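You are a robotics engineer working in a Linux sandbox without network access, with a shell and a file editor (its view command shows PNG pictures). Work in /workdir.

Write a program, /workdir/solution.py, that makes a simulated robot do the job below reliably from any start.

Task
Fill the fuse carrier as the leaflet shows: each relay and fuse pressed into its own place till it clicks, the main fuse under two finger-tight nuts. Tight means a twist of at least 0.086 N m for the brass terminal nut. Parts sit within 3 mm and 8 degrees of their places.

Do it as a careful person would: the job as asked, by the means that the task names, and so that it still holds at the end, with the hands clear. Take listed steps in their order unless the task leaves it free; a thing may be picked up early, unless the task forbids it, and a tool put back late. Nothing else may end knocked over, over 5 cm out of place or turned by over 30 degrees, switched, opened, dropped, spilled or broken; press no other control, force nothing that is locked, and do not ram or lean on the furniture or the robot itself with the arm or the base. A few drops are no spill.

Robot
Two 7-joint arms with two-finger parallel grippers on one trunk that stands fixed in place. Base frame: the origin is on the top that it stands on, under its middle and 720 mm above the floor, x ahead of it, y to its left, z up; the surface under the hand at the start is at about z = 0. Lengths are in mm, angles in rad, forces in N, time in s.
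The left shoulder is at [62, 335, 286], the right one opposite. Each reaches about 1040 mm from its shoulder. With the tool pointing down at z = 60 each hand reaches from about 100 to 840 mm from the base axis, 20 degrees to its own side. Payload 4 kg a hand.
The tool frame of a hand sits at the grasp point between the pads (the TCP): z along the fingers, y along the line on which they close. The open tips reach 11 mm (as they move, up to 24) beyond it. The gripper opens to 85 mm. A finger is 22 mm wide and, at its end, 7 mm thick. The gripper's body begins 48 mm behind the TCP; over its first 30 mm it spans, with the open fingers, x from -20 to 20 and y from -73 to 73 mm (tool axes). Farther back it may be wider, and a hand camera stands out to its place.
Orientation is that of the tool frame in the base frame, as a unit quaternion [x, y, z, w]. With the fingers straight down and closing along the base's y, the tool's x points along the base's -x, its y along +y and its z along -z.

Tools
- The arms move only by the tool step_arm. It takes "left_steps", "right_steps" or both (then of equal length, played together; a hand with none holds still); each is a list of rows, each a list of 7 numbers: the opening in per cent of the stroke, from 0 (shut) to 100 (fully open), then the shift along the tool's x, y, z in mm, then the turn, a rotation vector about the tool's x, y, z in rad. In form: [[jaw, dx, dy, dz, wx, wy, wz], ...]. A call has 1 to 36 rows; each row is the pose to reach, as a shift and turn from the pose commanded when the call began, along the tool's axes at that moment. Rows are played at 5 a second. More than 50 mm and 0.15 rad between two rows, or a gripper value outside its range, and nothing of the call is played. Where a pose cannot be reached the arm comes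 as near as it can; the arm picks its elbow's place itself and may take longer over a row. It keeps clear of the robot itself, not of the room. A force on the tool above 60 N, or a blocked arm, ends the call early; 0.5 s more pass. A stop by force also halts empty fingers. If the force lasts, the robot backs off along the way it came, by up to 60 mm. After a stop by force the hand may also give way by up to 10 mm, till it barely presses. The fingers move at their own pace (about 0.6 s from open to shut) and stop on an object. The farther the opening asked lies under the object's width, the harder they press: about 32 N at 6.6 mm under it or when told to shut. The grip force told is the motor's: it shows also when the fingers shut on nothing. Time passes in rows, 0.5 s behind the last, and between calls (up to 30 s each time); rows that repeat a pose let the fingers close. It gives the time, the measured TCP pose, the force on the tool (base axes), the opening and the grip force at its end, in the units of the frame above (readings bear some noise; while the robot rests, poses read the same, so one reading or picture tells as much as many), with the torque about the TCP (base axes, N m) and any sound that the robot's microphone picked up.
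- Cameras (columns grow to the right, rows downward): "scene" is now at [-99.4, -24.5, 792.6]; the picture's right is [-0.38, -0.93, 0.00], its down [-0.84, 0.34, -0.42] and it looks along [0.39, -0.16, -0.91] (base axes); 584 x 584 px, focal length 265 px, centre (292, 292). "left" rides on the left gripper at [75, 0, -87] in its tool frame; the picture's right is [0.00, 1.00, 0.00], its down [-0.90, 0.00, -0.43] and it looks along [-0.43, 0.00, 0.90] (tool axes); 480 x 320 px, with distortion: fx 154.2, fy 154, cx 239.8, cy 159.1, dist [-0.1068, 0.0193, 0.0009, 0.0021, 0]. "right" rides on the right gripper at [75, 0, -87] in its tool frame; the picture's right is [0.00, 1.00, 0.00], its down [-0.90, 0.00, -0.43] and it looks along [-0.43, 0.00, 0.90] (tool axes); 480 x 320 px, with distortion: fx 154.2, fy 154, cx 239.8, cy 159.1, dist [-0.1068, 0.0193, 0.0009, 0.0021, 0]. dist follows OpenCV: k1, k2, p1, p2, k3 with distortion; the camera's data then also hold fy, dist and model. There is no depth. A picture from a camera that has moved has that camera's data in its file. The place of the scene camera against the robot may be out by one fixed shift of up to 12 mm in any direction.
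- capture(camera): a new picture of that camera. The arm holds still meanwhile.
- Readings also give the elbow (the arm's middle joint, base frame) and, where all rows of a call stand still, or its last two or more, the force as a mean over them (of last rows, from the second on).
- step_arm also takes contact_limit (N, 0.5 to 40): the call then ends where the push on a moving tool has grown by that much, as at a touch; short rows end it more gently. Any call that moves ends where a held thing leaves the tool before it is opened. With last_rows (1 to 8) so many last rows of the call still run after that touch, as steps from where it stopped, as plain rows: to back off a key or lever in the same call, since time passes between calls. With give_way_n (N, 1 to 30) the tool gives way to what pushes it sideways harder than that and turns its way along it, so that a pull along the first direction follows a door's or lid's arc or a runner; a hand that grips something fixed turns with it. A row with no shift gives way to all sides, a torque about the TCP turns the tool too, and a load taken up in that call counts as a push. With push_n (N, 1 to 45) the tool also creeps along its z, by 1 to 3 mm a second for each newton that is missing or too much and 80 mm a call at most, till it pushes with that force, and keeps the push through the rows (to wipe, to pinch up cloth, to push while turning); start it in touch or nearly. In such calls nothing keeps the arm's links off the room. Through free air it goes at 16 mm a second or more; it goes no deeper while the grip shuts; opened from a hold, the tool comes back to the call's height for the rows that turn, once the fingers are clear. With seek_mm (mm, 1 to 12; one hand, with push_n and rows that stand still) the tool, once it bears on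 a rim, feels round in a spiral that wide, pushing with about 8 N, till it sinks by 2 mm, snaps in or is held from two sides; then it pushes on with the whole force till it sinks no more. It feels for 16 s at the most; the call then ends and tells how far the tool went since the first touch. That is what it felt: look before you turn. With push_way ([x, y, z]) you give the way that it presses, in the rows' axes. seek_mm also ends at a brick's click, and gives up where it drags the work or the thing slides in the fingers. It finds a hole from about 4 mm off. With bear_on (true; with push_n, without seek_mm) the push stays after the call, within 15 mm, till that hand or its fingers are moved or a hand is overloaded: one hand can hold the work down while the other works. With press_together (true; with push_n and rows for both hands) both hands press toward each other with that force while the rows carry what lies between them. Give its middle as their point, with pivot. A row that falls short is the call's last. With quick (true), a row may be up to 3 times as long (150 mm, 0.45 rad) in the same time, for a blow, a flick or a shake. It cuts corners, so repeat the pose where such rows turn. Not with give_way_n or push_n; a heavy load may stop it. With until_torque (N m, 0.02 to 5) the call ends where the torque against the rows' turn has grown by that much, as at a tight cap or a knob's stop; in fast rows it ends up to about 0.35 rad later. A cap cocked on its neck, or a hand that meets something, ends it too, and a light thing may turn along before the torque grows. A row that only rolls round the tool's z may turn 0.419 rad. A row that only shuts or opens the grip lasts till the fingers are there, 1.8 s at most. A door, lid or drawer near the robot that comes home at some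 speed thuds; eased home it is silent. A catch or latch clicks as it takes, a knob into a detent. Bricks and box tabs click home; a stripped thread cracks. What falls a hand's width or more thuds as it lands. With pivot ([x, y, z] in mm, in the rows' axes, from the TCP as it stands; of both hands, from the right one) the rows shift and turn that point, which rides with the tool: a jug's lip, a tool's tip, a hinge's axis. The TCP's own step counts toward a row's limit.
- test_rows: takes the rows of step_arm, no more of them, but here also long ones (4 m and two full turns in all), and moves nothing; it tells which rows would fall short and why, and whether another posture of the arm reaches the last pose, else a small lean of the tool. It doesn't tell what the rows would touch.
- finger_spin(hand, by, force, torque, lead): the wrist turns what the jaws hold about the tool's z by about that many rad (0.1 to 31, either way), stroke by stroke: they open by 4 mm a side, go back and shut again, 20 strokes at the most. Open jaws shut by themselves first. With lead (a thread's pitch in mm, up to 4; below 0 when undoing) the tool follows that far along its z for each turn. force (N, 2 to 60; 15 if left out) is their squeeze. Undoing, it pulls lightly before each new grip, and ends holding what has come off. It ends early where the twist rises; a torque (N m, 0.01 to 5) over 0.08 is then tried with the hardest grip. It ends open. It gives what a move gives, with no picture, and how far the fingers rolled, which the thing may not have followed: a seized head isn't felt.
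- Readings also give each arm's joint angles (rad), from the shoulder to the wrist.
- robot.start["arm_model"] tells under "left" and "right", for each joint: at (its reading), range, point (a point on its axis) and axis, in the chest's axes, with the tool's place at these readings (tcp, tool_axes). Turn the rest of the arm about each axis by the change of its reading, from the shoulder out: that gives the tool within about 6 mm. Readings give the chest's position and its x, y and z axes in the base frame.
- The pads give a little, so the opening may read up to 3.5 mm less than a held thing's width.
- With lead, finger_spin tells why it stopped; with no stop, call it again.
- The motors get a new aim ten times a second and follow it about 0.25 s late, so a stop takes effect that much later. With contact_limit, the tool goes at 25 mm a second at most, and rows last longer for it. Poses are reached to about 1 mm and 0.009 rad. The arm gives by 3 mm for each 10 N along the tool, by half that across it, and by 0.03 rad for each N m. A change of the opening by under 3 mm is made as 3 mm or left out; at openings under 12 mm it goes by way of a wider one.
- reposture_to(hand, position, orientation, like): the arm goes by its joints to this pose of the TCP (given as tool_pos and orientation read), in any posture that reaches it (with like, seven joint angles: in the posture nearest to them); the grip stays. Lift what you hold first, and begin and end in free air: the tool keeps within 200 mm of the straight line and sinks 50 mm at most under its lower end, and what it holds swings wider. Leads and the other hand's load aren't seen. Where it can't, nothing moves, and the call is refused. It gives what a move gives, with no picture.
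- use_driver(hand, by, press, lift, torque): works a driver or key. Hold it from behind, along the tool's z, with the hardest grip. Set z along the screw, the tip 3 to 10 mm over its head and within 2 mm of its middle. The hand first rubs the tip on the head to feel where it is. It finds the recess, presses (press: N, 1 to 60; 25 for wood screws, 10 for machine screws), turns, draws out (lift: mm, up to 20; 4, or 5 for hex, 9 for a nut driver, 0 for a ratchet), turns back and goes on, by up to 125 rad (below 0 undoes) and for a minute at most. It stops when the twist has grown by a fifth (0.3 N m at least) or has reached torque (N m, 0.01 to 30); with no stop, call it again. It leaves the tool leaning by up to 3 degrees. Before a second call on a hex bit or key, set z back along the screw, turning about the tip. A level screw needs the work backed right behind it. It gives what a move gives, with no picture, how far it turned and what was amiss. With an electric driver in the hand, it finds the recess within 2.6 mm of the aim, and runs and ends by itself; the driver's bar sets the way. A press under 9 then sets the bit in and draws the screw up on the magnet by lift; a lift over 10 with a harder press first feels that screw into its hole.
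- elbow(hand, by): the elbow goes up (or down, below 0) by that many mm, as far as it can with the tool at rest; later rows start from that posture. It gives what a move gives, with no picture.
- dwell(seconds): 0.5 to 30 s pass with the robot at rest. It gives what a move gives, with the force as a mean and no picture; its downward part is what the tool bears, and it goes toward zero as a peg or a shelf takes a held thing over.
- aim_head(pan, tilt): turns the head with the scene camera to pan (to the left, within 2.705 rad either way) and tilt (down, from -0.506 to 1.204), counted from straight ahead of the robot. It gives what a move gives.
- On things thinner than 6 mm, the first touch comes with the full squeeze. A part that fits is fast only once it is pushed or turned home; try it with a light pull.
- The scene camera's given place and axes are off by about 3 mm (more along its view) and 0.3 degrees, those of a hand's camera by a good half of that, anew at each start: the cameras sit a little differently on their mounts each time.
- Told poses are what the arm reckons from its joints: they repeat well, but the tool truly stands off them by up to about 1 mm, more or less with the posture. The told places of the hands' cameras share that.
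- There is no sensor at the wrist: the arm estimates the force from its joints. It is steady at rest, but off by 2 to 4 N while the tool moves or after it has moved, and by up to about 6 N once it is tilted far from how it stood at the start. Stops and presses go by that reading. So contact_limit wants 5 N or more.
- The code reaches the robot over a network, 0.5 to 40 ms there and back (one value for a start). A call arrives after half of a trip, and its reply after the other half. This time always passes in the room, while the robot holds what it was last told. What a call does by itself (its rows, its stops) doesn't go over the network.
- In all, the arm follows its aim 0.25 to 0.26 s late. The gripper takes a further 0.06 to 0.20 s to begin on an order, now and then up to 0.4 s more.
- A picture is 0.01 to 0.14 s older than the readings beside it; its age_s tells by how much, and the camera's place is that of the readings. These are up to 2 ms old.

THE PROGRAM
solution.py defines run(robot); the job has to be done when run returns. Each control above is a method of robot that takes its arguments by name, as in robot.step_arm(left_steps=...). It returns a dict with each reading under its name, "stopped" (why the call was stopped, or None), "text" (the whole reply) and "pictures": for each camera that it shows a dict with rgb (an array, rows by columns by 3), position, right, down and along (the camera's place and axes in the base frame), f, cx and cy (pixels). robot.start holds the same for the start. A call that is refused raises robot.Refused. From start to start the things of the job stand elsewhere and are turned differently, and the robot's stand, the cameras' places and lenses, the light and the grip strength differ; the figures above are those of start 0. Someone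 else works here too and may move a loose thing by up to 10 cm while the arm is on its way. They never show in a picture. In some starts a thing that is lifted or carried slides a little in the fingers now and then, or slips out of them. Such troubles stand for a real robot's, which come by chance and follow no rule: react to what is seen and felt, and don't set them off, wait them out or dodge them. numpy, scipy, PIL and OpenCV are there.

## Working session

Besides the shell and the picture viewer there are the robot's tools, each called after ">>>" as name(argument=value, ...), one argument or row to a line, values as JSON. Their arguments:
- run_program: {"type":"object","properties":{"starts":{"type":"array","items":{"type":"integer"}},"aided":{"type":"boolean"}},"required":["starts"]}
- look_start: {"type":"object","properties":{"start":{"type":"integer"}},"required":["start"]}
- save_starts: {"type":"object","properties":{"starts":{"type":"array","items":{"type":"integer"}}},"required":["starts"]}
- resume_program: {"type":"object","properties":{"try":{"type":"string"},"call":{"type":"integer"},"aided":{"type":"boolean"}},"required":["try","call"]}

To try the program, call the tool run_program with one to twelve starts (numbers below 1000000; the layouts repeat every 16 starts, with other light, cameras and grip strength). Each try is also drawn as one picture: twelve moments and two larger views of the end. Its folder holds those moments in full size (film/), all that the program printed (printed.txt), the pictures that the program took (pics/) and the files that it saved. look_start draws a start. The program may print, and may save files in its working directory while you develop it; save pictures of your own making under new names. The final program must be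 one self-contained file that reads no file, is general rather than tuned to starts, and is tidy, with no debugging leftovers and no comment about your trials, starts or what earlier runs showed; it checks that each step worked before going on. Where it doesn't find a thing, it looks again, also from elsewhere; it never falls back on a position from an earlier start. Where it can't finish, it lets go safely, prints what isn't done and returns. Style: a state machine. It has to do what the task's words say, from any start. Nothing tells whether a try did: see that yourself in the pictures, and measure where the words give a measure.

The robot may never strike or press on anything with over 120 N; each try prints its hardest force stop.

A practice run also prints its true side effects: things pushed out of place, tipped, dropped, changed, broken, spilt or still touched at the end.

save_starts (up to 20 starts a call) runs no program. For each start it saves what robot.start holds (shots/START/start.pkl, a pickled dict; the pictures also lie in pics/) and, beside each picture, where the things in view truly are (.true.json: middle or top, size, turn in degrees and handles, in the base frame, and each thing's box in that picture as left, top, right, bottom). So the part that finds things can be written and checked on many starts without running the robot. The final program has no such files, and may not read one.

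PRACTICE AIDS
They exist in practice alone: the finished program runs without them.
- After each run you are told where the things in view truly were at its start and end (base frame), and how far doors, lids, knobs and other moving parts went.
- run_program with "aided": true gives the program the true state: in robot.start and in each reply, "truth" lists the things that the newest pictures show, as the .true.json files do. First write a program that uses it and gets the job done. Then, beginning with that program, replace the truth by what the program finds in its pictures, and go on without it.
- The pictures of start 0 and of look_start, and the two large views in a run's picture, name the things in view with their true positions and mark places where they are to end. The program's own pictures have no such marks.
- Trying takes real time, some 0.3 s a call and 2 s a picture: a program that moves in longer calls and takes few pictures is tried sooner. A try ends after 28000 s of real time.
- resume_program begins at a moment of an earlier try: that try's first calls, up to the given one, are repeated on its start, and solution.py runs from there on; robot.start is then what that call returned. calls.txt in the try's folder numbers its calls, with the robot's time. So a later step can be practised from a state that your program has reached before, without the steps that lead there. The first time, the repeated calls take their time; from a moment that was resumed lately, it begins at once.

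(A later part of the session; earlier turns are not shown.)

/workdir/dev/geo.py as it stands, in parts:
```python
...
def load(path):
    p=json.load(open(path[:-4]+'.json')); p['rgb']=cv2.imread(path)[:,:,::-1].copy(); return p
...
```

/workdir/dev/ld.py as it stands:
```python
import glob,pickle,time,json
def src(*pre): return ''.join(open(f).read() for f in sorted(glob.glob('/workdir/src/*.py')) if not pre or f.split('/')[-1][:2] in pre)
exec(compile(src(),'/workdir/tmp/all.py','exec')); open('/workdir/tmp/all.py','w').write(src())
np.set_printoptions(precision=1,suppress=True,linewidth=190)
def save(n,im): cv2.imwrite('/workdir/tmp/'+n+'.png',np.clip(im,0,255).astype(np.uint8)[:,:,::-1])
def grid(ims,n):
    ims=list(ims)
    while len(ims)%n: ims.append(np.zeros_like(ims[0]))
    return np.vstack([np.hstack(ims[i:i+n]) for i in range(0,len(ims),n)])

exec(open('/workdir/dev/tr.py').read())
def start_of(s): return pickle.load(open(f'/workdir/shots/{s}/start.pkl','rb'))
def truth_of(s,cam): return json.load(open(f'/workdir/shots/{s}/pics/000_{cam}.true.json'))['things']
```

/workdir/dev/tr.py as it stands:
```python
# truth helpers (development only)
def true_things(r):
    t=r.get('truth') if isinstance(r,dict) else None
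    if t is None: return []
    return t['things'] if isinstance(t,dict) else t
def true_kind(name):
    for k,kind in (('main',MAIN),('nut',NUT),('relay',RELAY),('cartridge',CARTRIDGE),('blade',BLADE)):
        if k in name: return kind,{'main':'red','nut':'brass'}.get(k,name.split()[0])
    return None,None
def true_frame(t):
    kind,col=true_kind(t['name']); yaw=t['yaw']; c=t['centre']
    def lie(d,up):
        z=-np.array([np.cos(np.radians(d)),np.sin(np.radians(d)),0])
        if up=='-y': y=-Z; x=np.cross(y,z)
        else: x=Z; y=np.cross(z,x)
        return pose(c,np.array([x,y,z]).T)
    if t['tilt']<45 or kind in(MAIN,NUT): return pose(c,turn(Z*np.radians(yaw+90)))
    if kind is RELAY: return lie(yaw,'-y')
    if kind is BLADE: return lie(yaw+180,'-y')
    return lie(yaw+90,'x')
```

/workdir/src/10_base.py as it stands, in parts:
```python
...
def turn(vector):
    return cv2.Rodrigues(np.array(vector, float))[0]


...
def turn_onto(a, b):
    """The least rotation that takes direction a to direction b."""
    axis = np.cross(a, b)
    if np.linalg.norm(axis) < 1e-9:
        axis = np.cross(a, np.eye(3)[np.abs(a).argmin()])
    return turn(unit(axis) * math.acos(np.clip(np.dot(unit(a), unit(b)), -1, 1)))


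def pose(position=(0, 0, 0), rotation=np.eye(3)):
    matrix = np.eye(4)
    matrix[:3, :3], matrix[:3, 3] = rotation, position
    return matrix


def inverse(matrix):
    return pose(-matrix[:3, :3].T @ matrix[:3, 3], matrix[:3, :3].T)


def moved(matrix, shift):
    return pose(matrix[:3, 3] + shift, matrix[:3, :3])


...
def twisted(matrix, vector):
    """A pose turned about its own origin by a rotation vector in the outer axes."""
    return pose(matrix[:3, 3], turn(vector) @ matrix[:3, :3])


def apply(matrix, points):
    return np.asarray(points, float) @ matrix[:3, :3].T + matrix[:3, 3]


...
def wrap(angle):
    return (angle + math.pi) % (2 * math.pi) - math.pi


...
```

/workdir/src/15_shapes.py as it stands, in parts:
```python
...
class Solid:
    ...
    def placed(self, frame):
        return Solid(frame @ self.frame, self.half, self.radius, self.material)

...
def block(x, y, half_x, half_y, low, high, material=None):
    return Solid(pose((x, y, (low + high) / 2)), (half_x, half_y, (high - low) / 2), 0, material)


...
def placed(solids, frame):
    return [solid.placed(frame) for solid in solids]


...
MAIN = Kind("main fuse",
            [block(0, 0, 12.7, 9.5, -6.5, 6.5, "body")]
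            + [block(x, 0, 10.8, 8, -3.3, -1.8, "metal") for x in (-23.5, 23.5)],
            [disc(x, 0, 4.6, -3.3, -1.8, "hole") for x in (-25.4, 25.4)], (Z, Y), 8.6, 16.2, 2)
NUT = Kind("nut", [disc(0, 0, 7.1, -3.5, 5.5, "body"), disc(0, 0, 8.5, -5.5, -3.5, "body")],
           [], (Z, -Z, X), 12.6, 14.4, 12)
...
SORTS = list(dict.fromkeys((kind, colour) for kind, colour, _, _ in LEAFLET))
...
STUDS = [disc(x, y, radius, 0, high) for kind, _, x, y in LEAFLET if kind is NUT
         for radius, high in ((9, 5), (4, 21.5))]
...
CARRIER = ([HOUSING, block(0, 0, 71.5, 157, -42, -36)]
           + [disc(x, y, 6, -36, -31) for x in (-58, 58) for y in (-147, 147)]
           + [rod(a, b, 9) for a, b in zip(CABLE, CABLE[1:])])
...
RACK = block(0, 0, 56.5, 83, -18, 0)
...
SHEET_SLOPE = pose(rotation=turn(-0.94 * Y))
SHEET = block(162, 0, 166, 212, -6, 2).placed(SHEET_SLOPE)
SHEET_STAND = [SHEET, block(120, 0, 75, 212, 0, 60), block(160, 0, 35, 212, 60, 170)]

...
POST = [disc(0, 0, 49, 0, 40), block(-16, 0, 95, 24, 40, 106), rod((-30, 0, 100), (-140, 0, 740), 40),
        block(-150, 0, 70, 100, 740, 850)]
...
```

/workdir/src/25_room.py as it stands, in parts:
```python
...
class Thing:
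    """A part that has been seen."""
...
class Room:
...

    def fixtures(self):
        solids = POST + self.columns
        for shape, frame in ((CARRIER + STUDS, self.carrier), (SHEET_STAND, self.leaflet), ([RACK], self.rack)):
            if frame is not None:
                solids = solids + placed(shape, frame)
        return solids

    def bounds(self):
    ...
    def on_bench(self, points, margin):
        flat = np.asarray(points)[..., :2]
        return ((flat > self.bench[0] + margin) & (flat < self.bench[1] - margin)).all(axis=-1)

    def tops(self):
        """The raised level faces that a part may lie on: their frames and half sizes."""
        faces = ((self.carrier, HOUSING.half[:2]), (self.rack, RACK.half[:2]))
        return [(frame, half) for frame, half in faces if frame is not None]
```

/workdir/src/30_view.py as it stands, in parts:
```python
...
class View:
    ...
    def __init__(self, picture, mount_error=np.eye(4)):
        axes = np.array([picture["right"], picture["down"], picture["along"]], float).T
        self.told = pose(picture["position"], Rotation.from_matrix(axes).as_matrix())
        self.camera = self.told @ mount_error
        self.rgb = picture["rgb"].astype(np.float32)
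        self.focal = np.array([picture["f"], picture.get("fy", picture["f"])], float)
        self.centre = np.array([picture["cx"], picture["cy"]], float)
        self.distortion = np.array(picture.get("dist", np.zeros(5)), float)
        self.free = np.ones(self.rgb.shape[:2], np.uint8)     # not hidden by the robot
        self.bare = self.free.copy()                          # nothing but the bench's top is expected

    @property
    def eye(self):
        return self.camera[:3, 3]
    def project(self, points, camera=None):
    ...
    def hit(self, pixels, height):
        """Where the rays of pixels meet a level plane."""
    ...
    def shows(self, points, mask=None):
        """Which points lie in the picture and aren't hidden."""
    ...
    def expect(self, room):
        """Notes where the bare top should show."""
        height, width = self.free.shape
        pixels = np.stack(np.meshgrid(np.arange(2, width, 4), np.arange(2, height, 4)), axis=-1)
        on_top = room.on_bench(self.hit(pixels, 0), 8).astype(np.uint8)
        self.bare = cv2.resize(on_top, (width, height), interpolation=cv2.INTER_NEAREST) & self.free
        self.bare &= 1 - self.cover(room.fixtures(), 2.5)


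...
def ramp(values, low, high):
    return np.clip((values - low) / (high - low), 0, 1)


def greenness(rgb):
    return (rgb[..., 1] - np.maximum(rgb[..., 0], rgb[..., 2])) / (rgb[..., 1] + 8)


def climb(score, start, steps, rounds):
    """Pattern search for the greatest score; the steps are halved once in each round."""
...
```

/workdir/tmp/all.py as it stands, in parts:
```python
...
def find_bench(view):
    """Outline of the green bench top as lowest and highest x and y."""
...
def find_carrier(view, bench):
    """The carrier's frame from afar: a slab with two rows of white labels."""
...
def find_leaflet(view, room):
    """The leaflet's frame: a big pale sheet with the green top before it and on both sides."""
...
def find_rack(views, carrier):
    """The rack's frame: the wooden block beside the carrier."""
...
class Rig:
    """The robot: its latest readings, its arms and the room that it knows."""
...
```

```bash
        count, back = max(1, math.ceil(max(distance / pace, angle / 0.13))), inverse(self.aim)
        steps = [back @ between(self.aim, target, k / count) for k in range(1, count + 1)]
        return [[100 * self.opening / FULL_GAP, *step[:3, 3].tolist(), *turn_of(step[:3, :3]).tolist()] for step in steps]

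    def move(self, target=None, opening=None, pace=40.0, hold=1, **options):
        """Moves the tool on a straight line. Tells whether the call was stopped."""
        if opening is not None:
            self.opening = float(min(opening, FULL_GAP))
        target = self.aim if target is None else target
        rows = self.rows_to(target, pace)
        self.rig.call("step_arm", **{f"{self.hand}_steps": rows + rows[-1:] * hold}, **options)
        strayed = self.rig.stopped or "push_n" in options or apart(self.tool, target)[0] > 12
        self.aim = self.tool if strayed else target
        self.check_hold()
        return bool(self.rig.stopped)

    def reach(self, target, **options):
        """A straight move that has to arrive."""
        self.move(target, **options)
        distance, angle = apart(self.tool, target)
        if distance > 2.5 or angle > 0.04:
            raise Trouble(f"the {self.hand} hand ended {distance:.0f} mm from its aim: {self.rig.stopped}")

    def trim(self, target):
        """Takes out what the tool falls short of a pose."""
        self.reach(target, hold=2)
        for _ in range(2):
            error = target[:3, 3] - self.tool[:3, 3]
            if np.linalg.norm(error[:2]) > 0.35:
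                self.move(moved(self.aim, error), hold=2)

    def check_hold(self):
        if self.load and self.gap < 5:
            raise Trouble(f"the {self.load.colour} {self.load.kind.name} has left the fingers")

    def look(self):
        picture = self.rig.robot.capture(camera=self.hand)["pictures"][self.hand]
        return self.rig.view(picture, self)


class Rig:
    """The robot: its latest readings, its arms and the room that it knows."""

    def __init__(self, robot):
        self.robot, self.readings = robot, dict(robot.start)
        self.arms = [Arm(self, hand) for hand in HANDS]
        self.room = Room([arm.chain.shoulder for arm in self.arms])

    @property
    def stopped(self):
        return self.readings.get("stopped")

    def call(self, name, **arguments):
        try:
            self.readings.update(getattr(self.robot, name)(**arguments))
        except self.robot.Refused as refusal:
            raise Trouble(f"{name} was refused: {refusal}") from None

    def view(self, picture, owner=None):
        """A picture, with all that the robot hides in it marked."""
        view = View(picture, owner.mount_error if owner else np.eye(4))
        for arm in self.arms:
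            solids = arm.solids()[:2] + arm.solids()[4:-4] if arm is owner else arm.solids()
            view.free &= 1 - view.cover(solids, 0.5 if arm is owner else 3)
        view.free &= 1 - view.cover(POST[:3] + self.room.columns, 3)
        return view


E
cd ../dev; cat > t2.py <<'E'
from ld import *
class FR:
    def __init__(s,st): s.start=st
C=pickle.load(open('carriers.pkl','rb')); ims=[]
for s in range(16):
    st=start_of(s); rig=Rig(FR(st)); t=time.time(); v=rig.view(st['pictures']['scene']); room=rig.room
    room.bench=find_bench(v); room.carrier=find_carrier(v,room.bench); t1=time.time()
    room.leaflet=find_leaflet(v,room); t2=time.time(); room.rack=find_rack([v],room.carrier); t3=time.time()
    f=lambda F:None if F is None else (F[:2,3]-C[s][:2],round(math.degrees(turn_of(F[:3,:3])[2]),1))
    print(s,f(room.carrier),f(room.leaflet),f(room.rack),'%.2f %.2f %.2f'%(t1-t,t2-t1,t3-t2))
    v.expect(room)
    im=v.rgb*1.3; im[...,0]+=60*(1-v.free); im[...,2]+=60*(v.free-v.bare)
    if s in(0,1,4,5,7,13): ims.append(im)
save('a',grid(ims,3))
E
python3 t2.py
```

```text
0 (array([-2.8,  5.3]), 0.0) (array([248.2,  79.3]), 1.7) (array([ -16.8, -266.7]), 0.0) 0.50 0.11 0.08
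1 (array([-3.8, -0.7]), 0.0) (array([229.7,  -2.7]), 5.2) (array([ -17.8, -274.7]), 0.0) 0.45 0.10 0.07
2 (array([-2.8,  1.3]), 0.0) (array([227.7, -80.7]), -2.1) (array([ -16.8, -272.7]), 0.0) 0.45 0.11 0.06
3 (array([-2.8, -4.7]), 0.0) (array([191.2, -74.7]), 0.4) (array([ -20.8, -272.7]), 0.0) 0.42 0.10 0.07
4 (array([-2.8,  9.3]), 0.0) (array([238.2, 110.8]), -1.3) None 0.42 0.10 0.02
5 (array([-2.8, 10.3]), 0.0) (array([226.2,  -8.7]), 0.0) (array([ -12.8, -261.7]), 1.0) 0.44 0.09 0.07
6 (array([-3.8,  0.3]), 0.0) (array([225.2,  57.3]), -0.9) (array([ -19.8, -269.7]), 0.0) 0.37 0.08 0.06
7 (array([-4.8,  7.3]), 0.0) (array([215.7,  52.3]), 3.4) None 0.38 0.09 0.02
8 (array([-1.8, -0.7]), 0.0) (array([246.7, -56.7]), -1.3) (array([ -21.8, -272.7]), 0.0) 0.36 0.08 0.06
9 (array([-4.8,  2.3]), 0.0) (array([222.7, 121.3]), -6.0) (array([ -20.8, -269.7]), 0.0) 0.38 0.10 0.06
10 (array([-2.8, -3.7]), 0.0) (array([226.2, -25.7]), -3.0) (array([ -16.8, -275.7]), 0.0) 0.37 0.09 0.06
11 (array([-4.8, -0.7]), 0.0) (array([240.2,  57.8]), 1.7) (array([ -16.8, -274.7]), 1.0) 0.34 0.09 0.06
12 (array([-2.8,  7.3]), 0.0) (array([227.7, -34.7]), -1.7) None 0.34 0.09 0.02
13 (array([-3.8, -0.7]), 0.0) (array([200.2,  63.3]), -3.4) (array([ -17.8, -272.7]), 0.0) 0.41 0.09 0.06
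14 (array([-3.8,  2.3]), 0.0) (array([222.7, -56.7]), -1.3) (array([ -17.8, -273.7]), 0.0) 0.36 0.09 0.06
15 (array([-2.8,  2.3]), 0.0) (array([207.2, -23.2]), 2.6) (array([ -20.8, -269.7]), 0.0) 0.44 0.09 0.06
```

View /workdir/tmp/a.png

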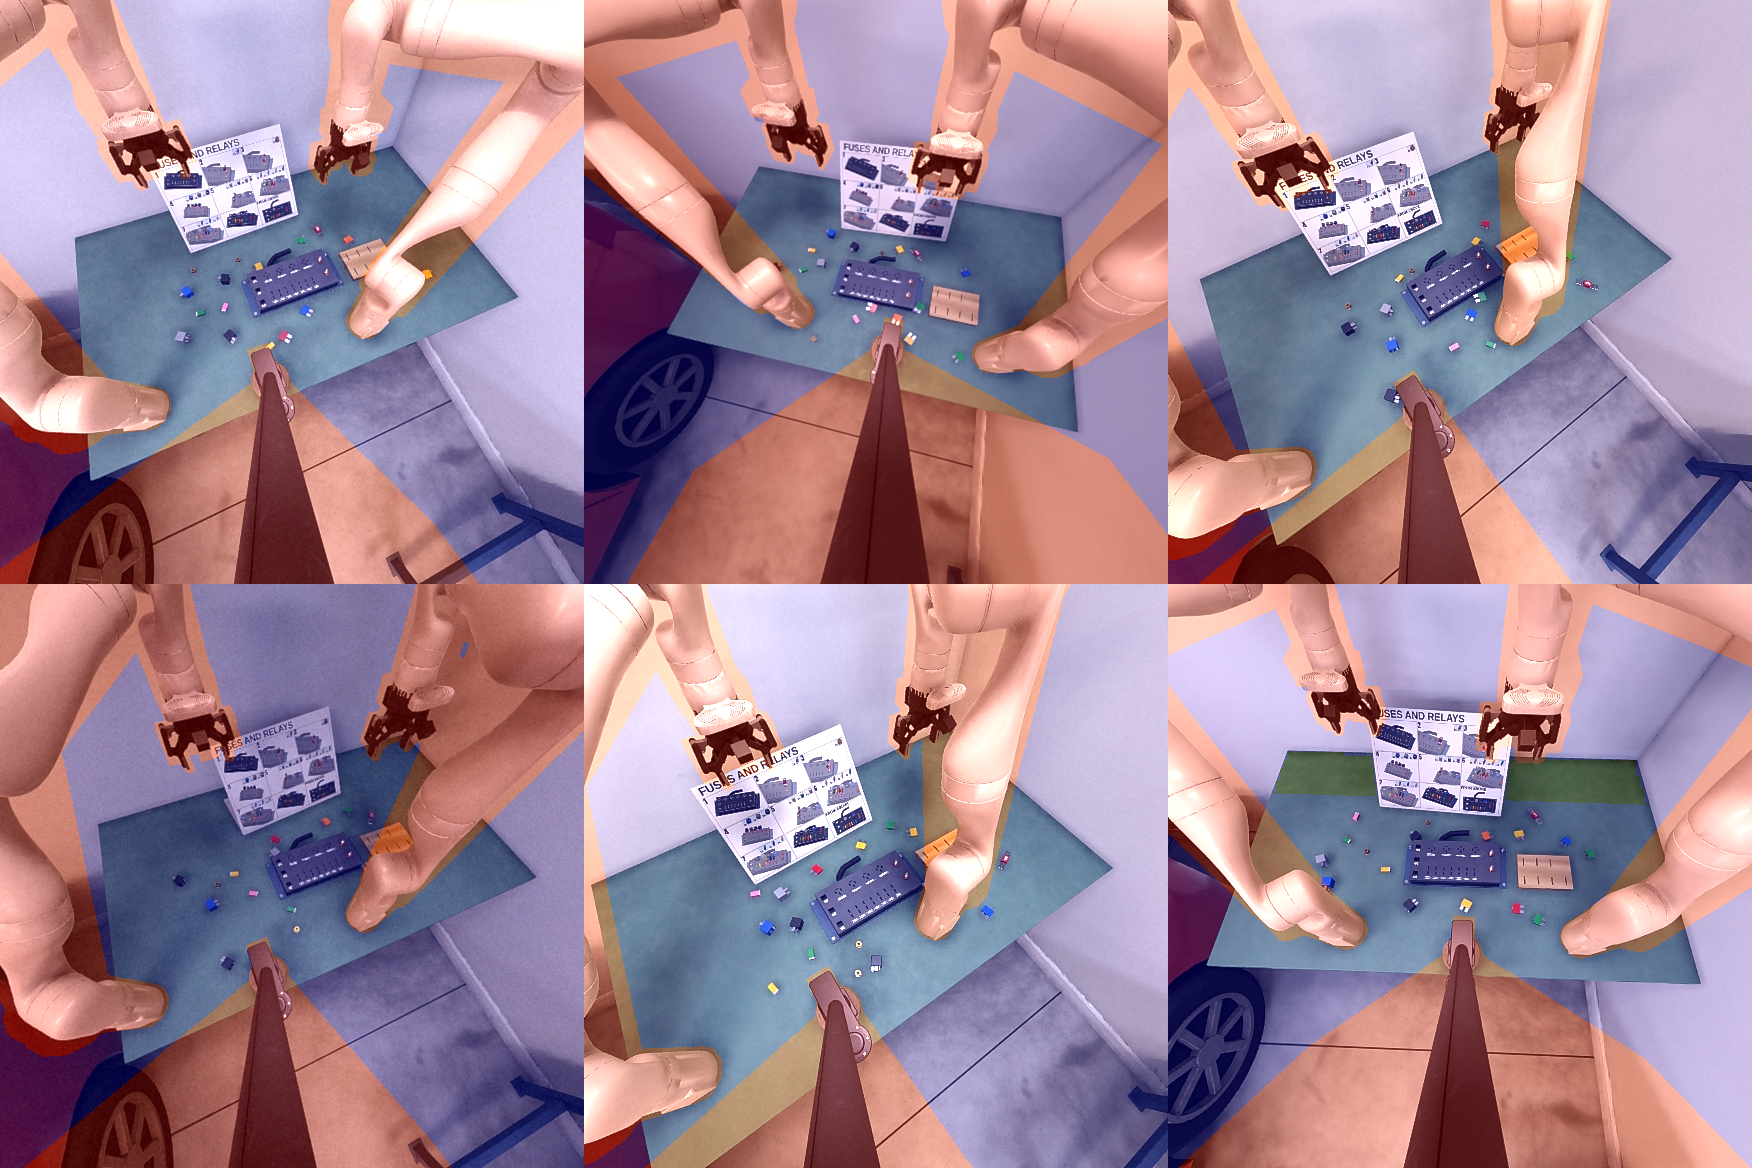

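```bash
cd /workdir/src; python3 - <<'E'
s=open('25_room.py').read()
s=s.replace('''    def fixtures(self):
        solids = POST + self.columns
        for shape, frame in ((CARRIER + STUDS, self.carrier), (SHEET_STAND, self.leaflet), ([RACK], self.rack)):
            if frame is not None:
                solids = solids + placed(shape, frame)
        return solids
''','''    def furniture(self):
        known = ((CARRIER + STUDS, self.carrier), (SHEET_STAND, self.leaflet), ([RACK], self.rack))
        return [solid for shape, frame in known if frame is not None for solid in placed(shape, frame)]

    def fixtures(self):
        return POST + self.columns + self.furniture()
''')
s=s.replace("SHEET_STAND","LEAFLET_STAND")
open('25_room.py','w').write(s)
s=open('30_view.py').read()
s=s.replace("self.cover(room.fixtures(), 2.5)","self.cover(room.furniture(), 2.5)")
open('30_view.py','w').write(s)
s=open('15_shapes.py').read()
s=s.replace("SHEET = block(162, 0, 166, 212, -6, 2)","SHEET = block(160, 0, 172, 224, -6, 6)").replace("SHEET_STAND = [SHEET, block(120, 0, 75, 212, 0, 60), block(160, 0, 35, 212, 60, 170)]","LEAFLET_STAND = [SHEET, block(120, 0, 75, 224, 0, 60), block(160, 0, 35, 224, 60, 170)]")
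open('15_shapes.py','w').write(s)
E
cat > 40_parts.py <<'E'
# ---------------------------------------------------------------- finding the parts

# Colours as shares of red, green and blue, after the picture is balanced on the bench's top.
TOP_TONE = np.array([0.787, 1.0, 0.796], np.float32)
SHARES = {"red": (0.68, 0.17, 0.15), "orange": (0.595, 0.305, 0.1), "brass": (0.485, 0.375, 0.14),
          "yellow": (0.495, 0.41, 0.095), "green": (0.195, 0.555, 0.25), "blue": (0.14, 0.28, 0.58),
          "pink": (0.425, 0.262, 0.313)}
PLAIN = ("black", "grey")


def hue_and_strength(shares):
    """Polar coordinates of colours about a point between grey and the top's green."""
    shares = np.asarray(shares, np.float32)
    red, green, blue = np.moveaxis(shares - np.float32((0.322, 0.354, 0.324)), -1, 0)
    a, b = (2 * red - green - blue) / math.sqrt(6), (green - blue) / math.sqrt(2)
    return np.arctan2(b, a), np.hypot(a, b)


class Tints:
    """What each pixel of a view says for and against the parts' materials."""

    def __init__(self, view, top_colour):
        tone = view.rgb * (TOP_TONE / top_colour)
        soft = cv2.GaussianBlur(tone, (0, 0), 0.6) + 0.03
        shares = soft / soft.sum(axis=2, keepdims=True)
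        self.hue, self.strength = hue_and_strength(shares)
        green, light = shares[..., 1] - 1 / 3, tone.mean(axis=2)
        weight = ((np.abs(green - 0.05) < 0.028) & (self.strength < 0.09) & (light > 0.4) & (view.bare > 0))

        def nearby(values, usual):
            sums = [cv2.GaussianBlur(cv2.resize(image, None, fx=0.25, fy=0.25, interpolation=cv2.INTER_AREA), (0, 0), 4)
                    for image in (values * weight, weight.astype(np.float32))]
            return cv2.resize((sums[0] + 0.01 * usual) / (sums[1] + 0.01), light.shape[::-1])

        self.light = light / nearby(light, TOP_TONE.mean())
        self.whiteness = tone.min(axis=2)
        self.vivid = ramp(self.strength, 0.06, 0.12)
        self.top = (ramp(green / nearby(green, 0.052), 0.25, 0.75) * ramp(self.light, 0.25, 0.45)
                    * ramp(self.light, 1.7, 1.3) * ramp(self.strength, 0.17, 0.1))
        self.free, self.bare = view.free.astype(np.float32), view.bare.astype(np.float32)
        self.wood = view.wood
        self.cache = {}

    def own(self, colour):
        """How surely each pixel has a colour."""
        if colour in PLAIN:
            return (1 - self.top) * (1 - self.vivid) * self.bare
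        hue, strength = hue_and_strength(SHARES[colour])
        off = np.abs(wrap(self.hue - hue))
        own = ramp(off, 0.36, 0.2) * (ramp(self.strength, 0.1, 0.17) if colour == "green" else self.vivid)
        if colour in ("orange", "brass", "yellow"):
            own *= 1 - self.wood * ramp(self.strength, 0.95 * strength, 0.8 * strength)
        return own * self.free

    def evidence(self, colour):
        """Two channels from -1 to 1: for a body of a colour, and for metal or white."""
        if colour not in self.cache:
            own, pale = self.own(colour), (1 - self.top) * (1 - self.vivid)
            other = 0.3 * self.free * (self.vivid if colour in PLAIN else 1)
            against = self.top * self.free
            body = own - (1 - own) * np.maximum(against, other)
            metal = 0.7 * (pale * self.bare - np.maximum(against, self.vivid * self.free) * (1 - pale))
            self.cache[colour] = np.dstack([body, metal]).astype(np.float32)
        return self.cache[colour]


PAINTS = {"body": (255, 0), "metal": (0, 255), "cap": (0, 255), "hole": (0, 0)}


@functools.lru_cache(maxsize=None)
def paint_list(kind):
    solids = kind.solids + kind.marks
    corners = [solid.corners() for solid in solids]
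    return solids, np.vstack(corners), np.cumsum([0] + [len(c) for c in corners])


def paint(view, kind, frame):
    """How a part would show: its cover of the pixels by body and by metal, and where that patch begins."""
    solids, corners, ends = paint_list(kind)
    pixels = view.project(apply(frame, corners))
    low = np.floor(pixels.min(axis=0)).astype(int) - 1
    width, height = np.minimum(np.ceil(pixels.max(axis=0)).astype(int) + 2 - low, 200)
    fine = np.round(((pixels - low + 0.5) * 4 - 0.5) * 4).astype(np.int32)
    canvas = np.zeros((4 * height, 4 * width, 2), np.uint8)
    eye = (view.eye - frame[:3, 3]) @ frame[:3, :3]

    def layer(i):
        """The body lies at 0; what sticks out of a face is before or behind it as that face is seen or not."""
        centre = solids[i].frame[:3, 3]
        if i == 0:
            return 0
        axis = np.abs((centre - solids[0].frame[:3, 3]) / (solids[0].half + solids[0].radius)).argmax()
        outward = np.sign(centre[axis] - solids[0].frame[axis, 3])
        before = outward * (eye[axis] - solids[0].frame[axis, 3]) > solids[0].half[axis] + solids[0].radius * (axis < 2)
        return i if before else i - len(solids)

    for i in sorted(range(len(solids)), key=layer):
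        cv2.fillConvexPoly(canvas, cv2.convexHull(fine[ends[i]:ends[i + 1]]), PAINTS[solids[i].material], shift=2)
    return cv2.resize(canvas, (width, height), interpolation=cv2.INTER_AREA).astype(np.float32) / 255, low


def patch(image, low, shape):
    """A piece of an image, with zeros beyond its border."""
    out = np.zeros(tuple(shape[:2]) + image.shape[2:], np.float32)
    x0, y0 = np.maximum(low, 0)
    x1, y1 = np.minimum(low + shape[1::-1], image.shape[1::-1])
    if x1 > x0 and y1 > y0:
        out[y0 - low[1]:y1 - low[1], x0 - low[0]:x1 - low[0]] = image[y0:y1, x0:x1]
    return out


def support(views, kind, colour, frame):
    """The evidence for a part in a frame, and the most that the views could give, both in pixels."""
    total = most = 0.0
    for view in views:
        cover, low = paint(view, kind, frame)
        total += float((cover * patch(view.tints.evidence(colour), low, cover.shape)).sum())
        most += float((cover[..., 0] * patch(view.tints.free, low, cover.shape)).sum()
                      + 0.4 * (cover[..., 1] * patch(view.tints.bare, low, cover.shape)).sum())
    return total, most


def resting_frames(kind):
    """The turns in which a part may lie on a level top, each with its height and the index of that way to lie."""
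    for index, up in enumerate(kind.rests):
        rotation = turn_onto(up, Z)
        height = -(kind.corners @ up).min()
        half_turn = abs(up[2]) > 0.5 or kind is MAIN
        yaws = [0] if kind is NUT and half_turn else np.arange(12 if half_turn else 24) * math.pi / 12
        for yaw in yaws:
            yield index, pose(Z * height, turn(Z * yaw) @ rotation)


def ground_under(view, pixel, room):
    """Where the ray of a pixel meets the top that it shows."""
    for frame, half in room.tops():
        point = view.hit(pixel, frame[2, 3] + 6)
        if (np.abs(apply(inverse(frame), point)[:2]) < half - 3).all():
            return frame[2, 3]
    return 0.0


def guesses(view, pixel, ground, sort):
    """The best frame of a sort of part near a pixel for each way that it may lie, with its evidence."""
    kind, colour = sort
    evidence, best = view.tints.evidence(colour), {}
    for index, frame in resting_frames(kind):
        frame = moved(frame, Z * ground)
        core = apply(frame, (kind.low + kind.high) / 2)
        centre = view.hit(pixel, core[2])
        frame = moved(frame, centre - core)
        cover, low = paint(view, kind, frame)
        play = math.ceil(7 / view.scale(centre))
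        field = patch(evidence, low - play, np.add(cover.shape[:2], 2 * play))
        match = cv2.matchTemplate(field, cover, cv2.TM_CCORR)
        if match.max() > best.get(index, (0,))[0]:
            shift = np.array(np.unravel_index(match.argmax(), match.shape)[::-1]) - play
            best[index] = (match.max(), moved(frame, view.hit(pixel + shift, core[2]) - centre))
    return [(value * (0.9 if index else 1), index, frame) for index, (value, frame) in best.items()]


def settled(views, sort, frame):
    """Refines a lying part's frame. Two views give its height and lean as well."""
    kind, colour = sort
    ray = frame[:3, 3] - views[0].eye
    ray /= ray[2]
    size = support(views, kind, colour, frame)[1]

    def frame_at(v):
        v = np.pad(v, (0, 6 - len(v)))
        return twisted(moved(frame, (v[0], v[1], 0) + ray * v[3]), (v[4], v[5], v[2]))

    def score(v):
        stray = 0.002 * abs(v[3]) + 0.12 * math.hypot(*v[4:]) if len(v) > 3 else 0
        trial = frame_at(v)
        sunk = max(0, -1 - apply(trial, kind.corners)[:, 2].min())
        return support(views, kind, colour, trial)[0] - size * (stray + 0.02 * sunk)

    if len(views) == 1:
        best, value = climb(score, np.zeros(3), (1.5, 1.5, 0.1), 2)
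    else:
        start = max(((0, 0, 0, lift, 0, 0) for lift in range(-45, 46, 3)), key=score)
        best, value = climb(score, start, (1.2, 1.2, 0.1, 2, 0.16, 0.16), 3)
    return value, frame_at(best)


def colours_of(view, blob):
    """The colours that a blob of pixels may have, each with a weight."""
    tints = view.tints
    strength = tints.strength[blob]
    if np.median(tints.vivid[blob]) < 0.5:
        light = np.median(tints.light[blob])
        return {"black": ramp(light, 1.1, 0.7) ** 0.5, "grey": ramp(light, 0.55, 0.95) ** 0.5}
    sound = strength >= np.percentile(strength, 60)
    hue = np.angle((strength * np.exp(1j * tints.hue[blob]))[sound].sum())
    return {colour: 1 - (wrap(hue - hue_and_strength(shares)[0]) / 0.55) ** 2 for colour, shares in SHARES.items()}


def identify(views, blob, room):
    """The part that a blob of the first view shows, or None."""
    view = views[0]
    depth = cv2.distanceTransform(blob.astype(np.uint8), cv2.DIST_L2, 3)
    pixel = np.array(ndimage.center_of_mass(np.maximum(depth - 0.6 * depth.max(), 0))[::-1])
    weights, ground = colours_of(view, blob), ground_under(view, pixel, room)
    ranked = sorted(((value * weights[sort[1]], index, sort, frame) for sort in SORTS if weights.get(sort[1], 0) > 0.5
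                     for value, index, frame in guesses(view, pixel, ground, sort)), key=lambda guess: -guess[0])
    results = []
    for rough, index, sort, frame in ranked[:3 + len(views)]:
        if rough > 0.65 * ranked[0][0]:
            value, frame = settled(views, sort, frame)
            results.append((value * weights[sort[1]] * (0.9 if index else 1), sort, frame))
    if not results:
        return None
    best, sort, frame = max(results, key=lambda result: result[0])
    total, most = support(views, *sort, frame)
    thing = Thing(*sort, frame, total / max(most, 1), {sort for value, sort, _ in results if value > 0.6 * best})
    thing.blur = view.scale(thing.middle)
    return thing if thing.merit > 0.4 else None


def blobs_in(view, room):
    """Masks of the patches that may be parts, with the place on the bench behind each."""
    tints = view.tints
    height, width = tints.top.shape
    clear = 1 - view.cover([solid for thing in room.fitted.values() for solid in thing.solids()], 2.5)
    clear &= 1 - view.cover(placed(STUDS, room.carrier) + placed([SHEET], room.leaflet), 2.5)
    warm = np.max([tints.own(colour) for colour in ("brass", "yellow")], axis=0)
    for own, least in [(tints.own(colour), 70) for colour in ("red", "orange", "pink", "green", "blue")] + [
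            (warm, 70), (tints.own("black"), 380)]:
        mask = cv2.morphologyEx(((own > 0.5) & (clear > 0)).astype(np.uint8), cv2.MORPH_CLOSE, np.ones((2, 2), np.uint8))
        count, labels, stats, centres = cv2.connectedComponentsWithStats(mask)
        for i in range(1, count):
            place = view.hit(centres[i], 6)
            scale = view.scale(place)
            if room.on_bench(place, 0) and scale < 4.5 and least < stats[i, 4] * scale ** 2 < 9000 and stats[i, 4] > 8:
                yield labels == i, place


E
python3 - <<'E'
s=open('/workdir/src/30_view.py').read()
s=s.replace('''        self.bare = self.free.copy()                          # nothing but the bench's top is expected
''','''        self.bare = self.free.copy()                          # nothing but the bench's top is expected
        self.wood = np.zeros_like(self.free)                  # the rack is expected
        self.tints = None
''')
s=s.replace('''self.cover(room.furniture(), 2.5)
''','''self.cover(room.furniture(), 2.5)
        if room.rack is not None:
            self.wood = self.cover(placed([RACK], room.rack), 4)
''')
open('/workdir/src/30_view.py','w').write(s)
E
cd ../dev; cat >> ld.py <<'E'
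class FR:
    def __init__(s,st): s.start=st
def rig_of(s):
    st=start_of(s); rig=Rig(FR(st)); v=rig.view(st['pictures']['scene']); room=rig.room
    room.bench=find_bench(v); room.carrier=find_carrier(v,room.bench)
    room.leaflet=find_leaflet(v,room); room.rack=find_rack([v],room.carrier); return rig,st
def tinted(v,room):
    v.expect(room); g=(greenness(v.rgb)>0.06)&(v.bare>0); v.tints=Tints(v,np.median(v.rgb[g],axis=0)); return v
def outline(im,v,kind,frame,k=1,off=(0,0),col=(255,255,255)):
    for s in kind.solids:
        p=((v.project(apply(frame,s.corners()))+0.5-off)*k-0.5)*4
        cv2.polylines(im,[cv2.convexHull(p.round().astype(np.int32))],True,col,1,cv2.LINE_AA,2)
def crop(v,kind,frame,label='',n=60,k=4,gain=0.7):
    c=v.project(frame[:3,3]).round().astype(int)-n//2
    im=patch(v.rgb,c,np.array((n,n))); im=cv2.resize(255*(im/255)**gain,None,fx=k,fy=k,interpolation=cv2.INTER_CUBIC).clip(0,255).astype(np.uint8)
    outline(im,v,kind,frame,k,c); cv2.putText(im,label,(2,12),0,.42,(255,255,0),1,cv2.LINE_AA); return im
E
cat > t8.py <<'E'
from ld import *
rig,st=rig_of(0); room=rig.room; room.carrier=pose([272.8,-173.3,42]); room.rack=pose([254,-449,18])
S=pickle.load(open('../runs/005_start0/shots.pkl','rb')); ims=[]; maps=[]
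for k in (0,3,9,10,11,12,13,14,15):
    r,last=S[k]; rig.readings.update(last); cam=list(r['pictures'])[0]
    t=time.time(); v=tinted(rig.view(r['pictures'][cam],rig.arms[cam=='right']),room); t1=time.time(); n=0
    for blob,place in blobs_in(v,room):
        th=identify([v],blob,room); n+=1
        if th: ims.append(crop(v,th.kind,th.frame,'%d %s %s %.2f b%.1f'%(k,th.colour,th.kind.name[:5],th.merit,th.blur)))
    print(k,n,t1-t,time.time()-t1)
    if k in(0,10,14): maps+=[v.rgb*1.3,np.dstack([v.tints.own('black'),v.tints.top,v.tints.vivid])*200+50*(1-v.bare[...,None])]
save('a',grid(ims[:48],8)); save('b',grid(maps,2))
E
python3 t8.py
```

```text
0 19 0.04855775833129883 2.996594190597534
3 22 0.04697418212890625 3.3720526695251465
9 15 0.04677128791809082 2.6009788513183594
10 9 0.038841962814331055 1.4568591117858887
11 8 0.03776383399963379 1.102698802947998
12 11 0.047522544860839844 1.891845703125
13 21 0.03928422927856445 3.668067455291748
14 9 0.04762530326843262 1.738600254058838
15 14 0.04148054122924805 2.8549132347106934
```

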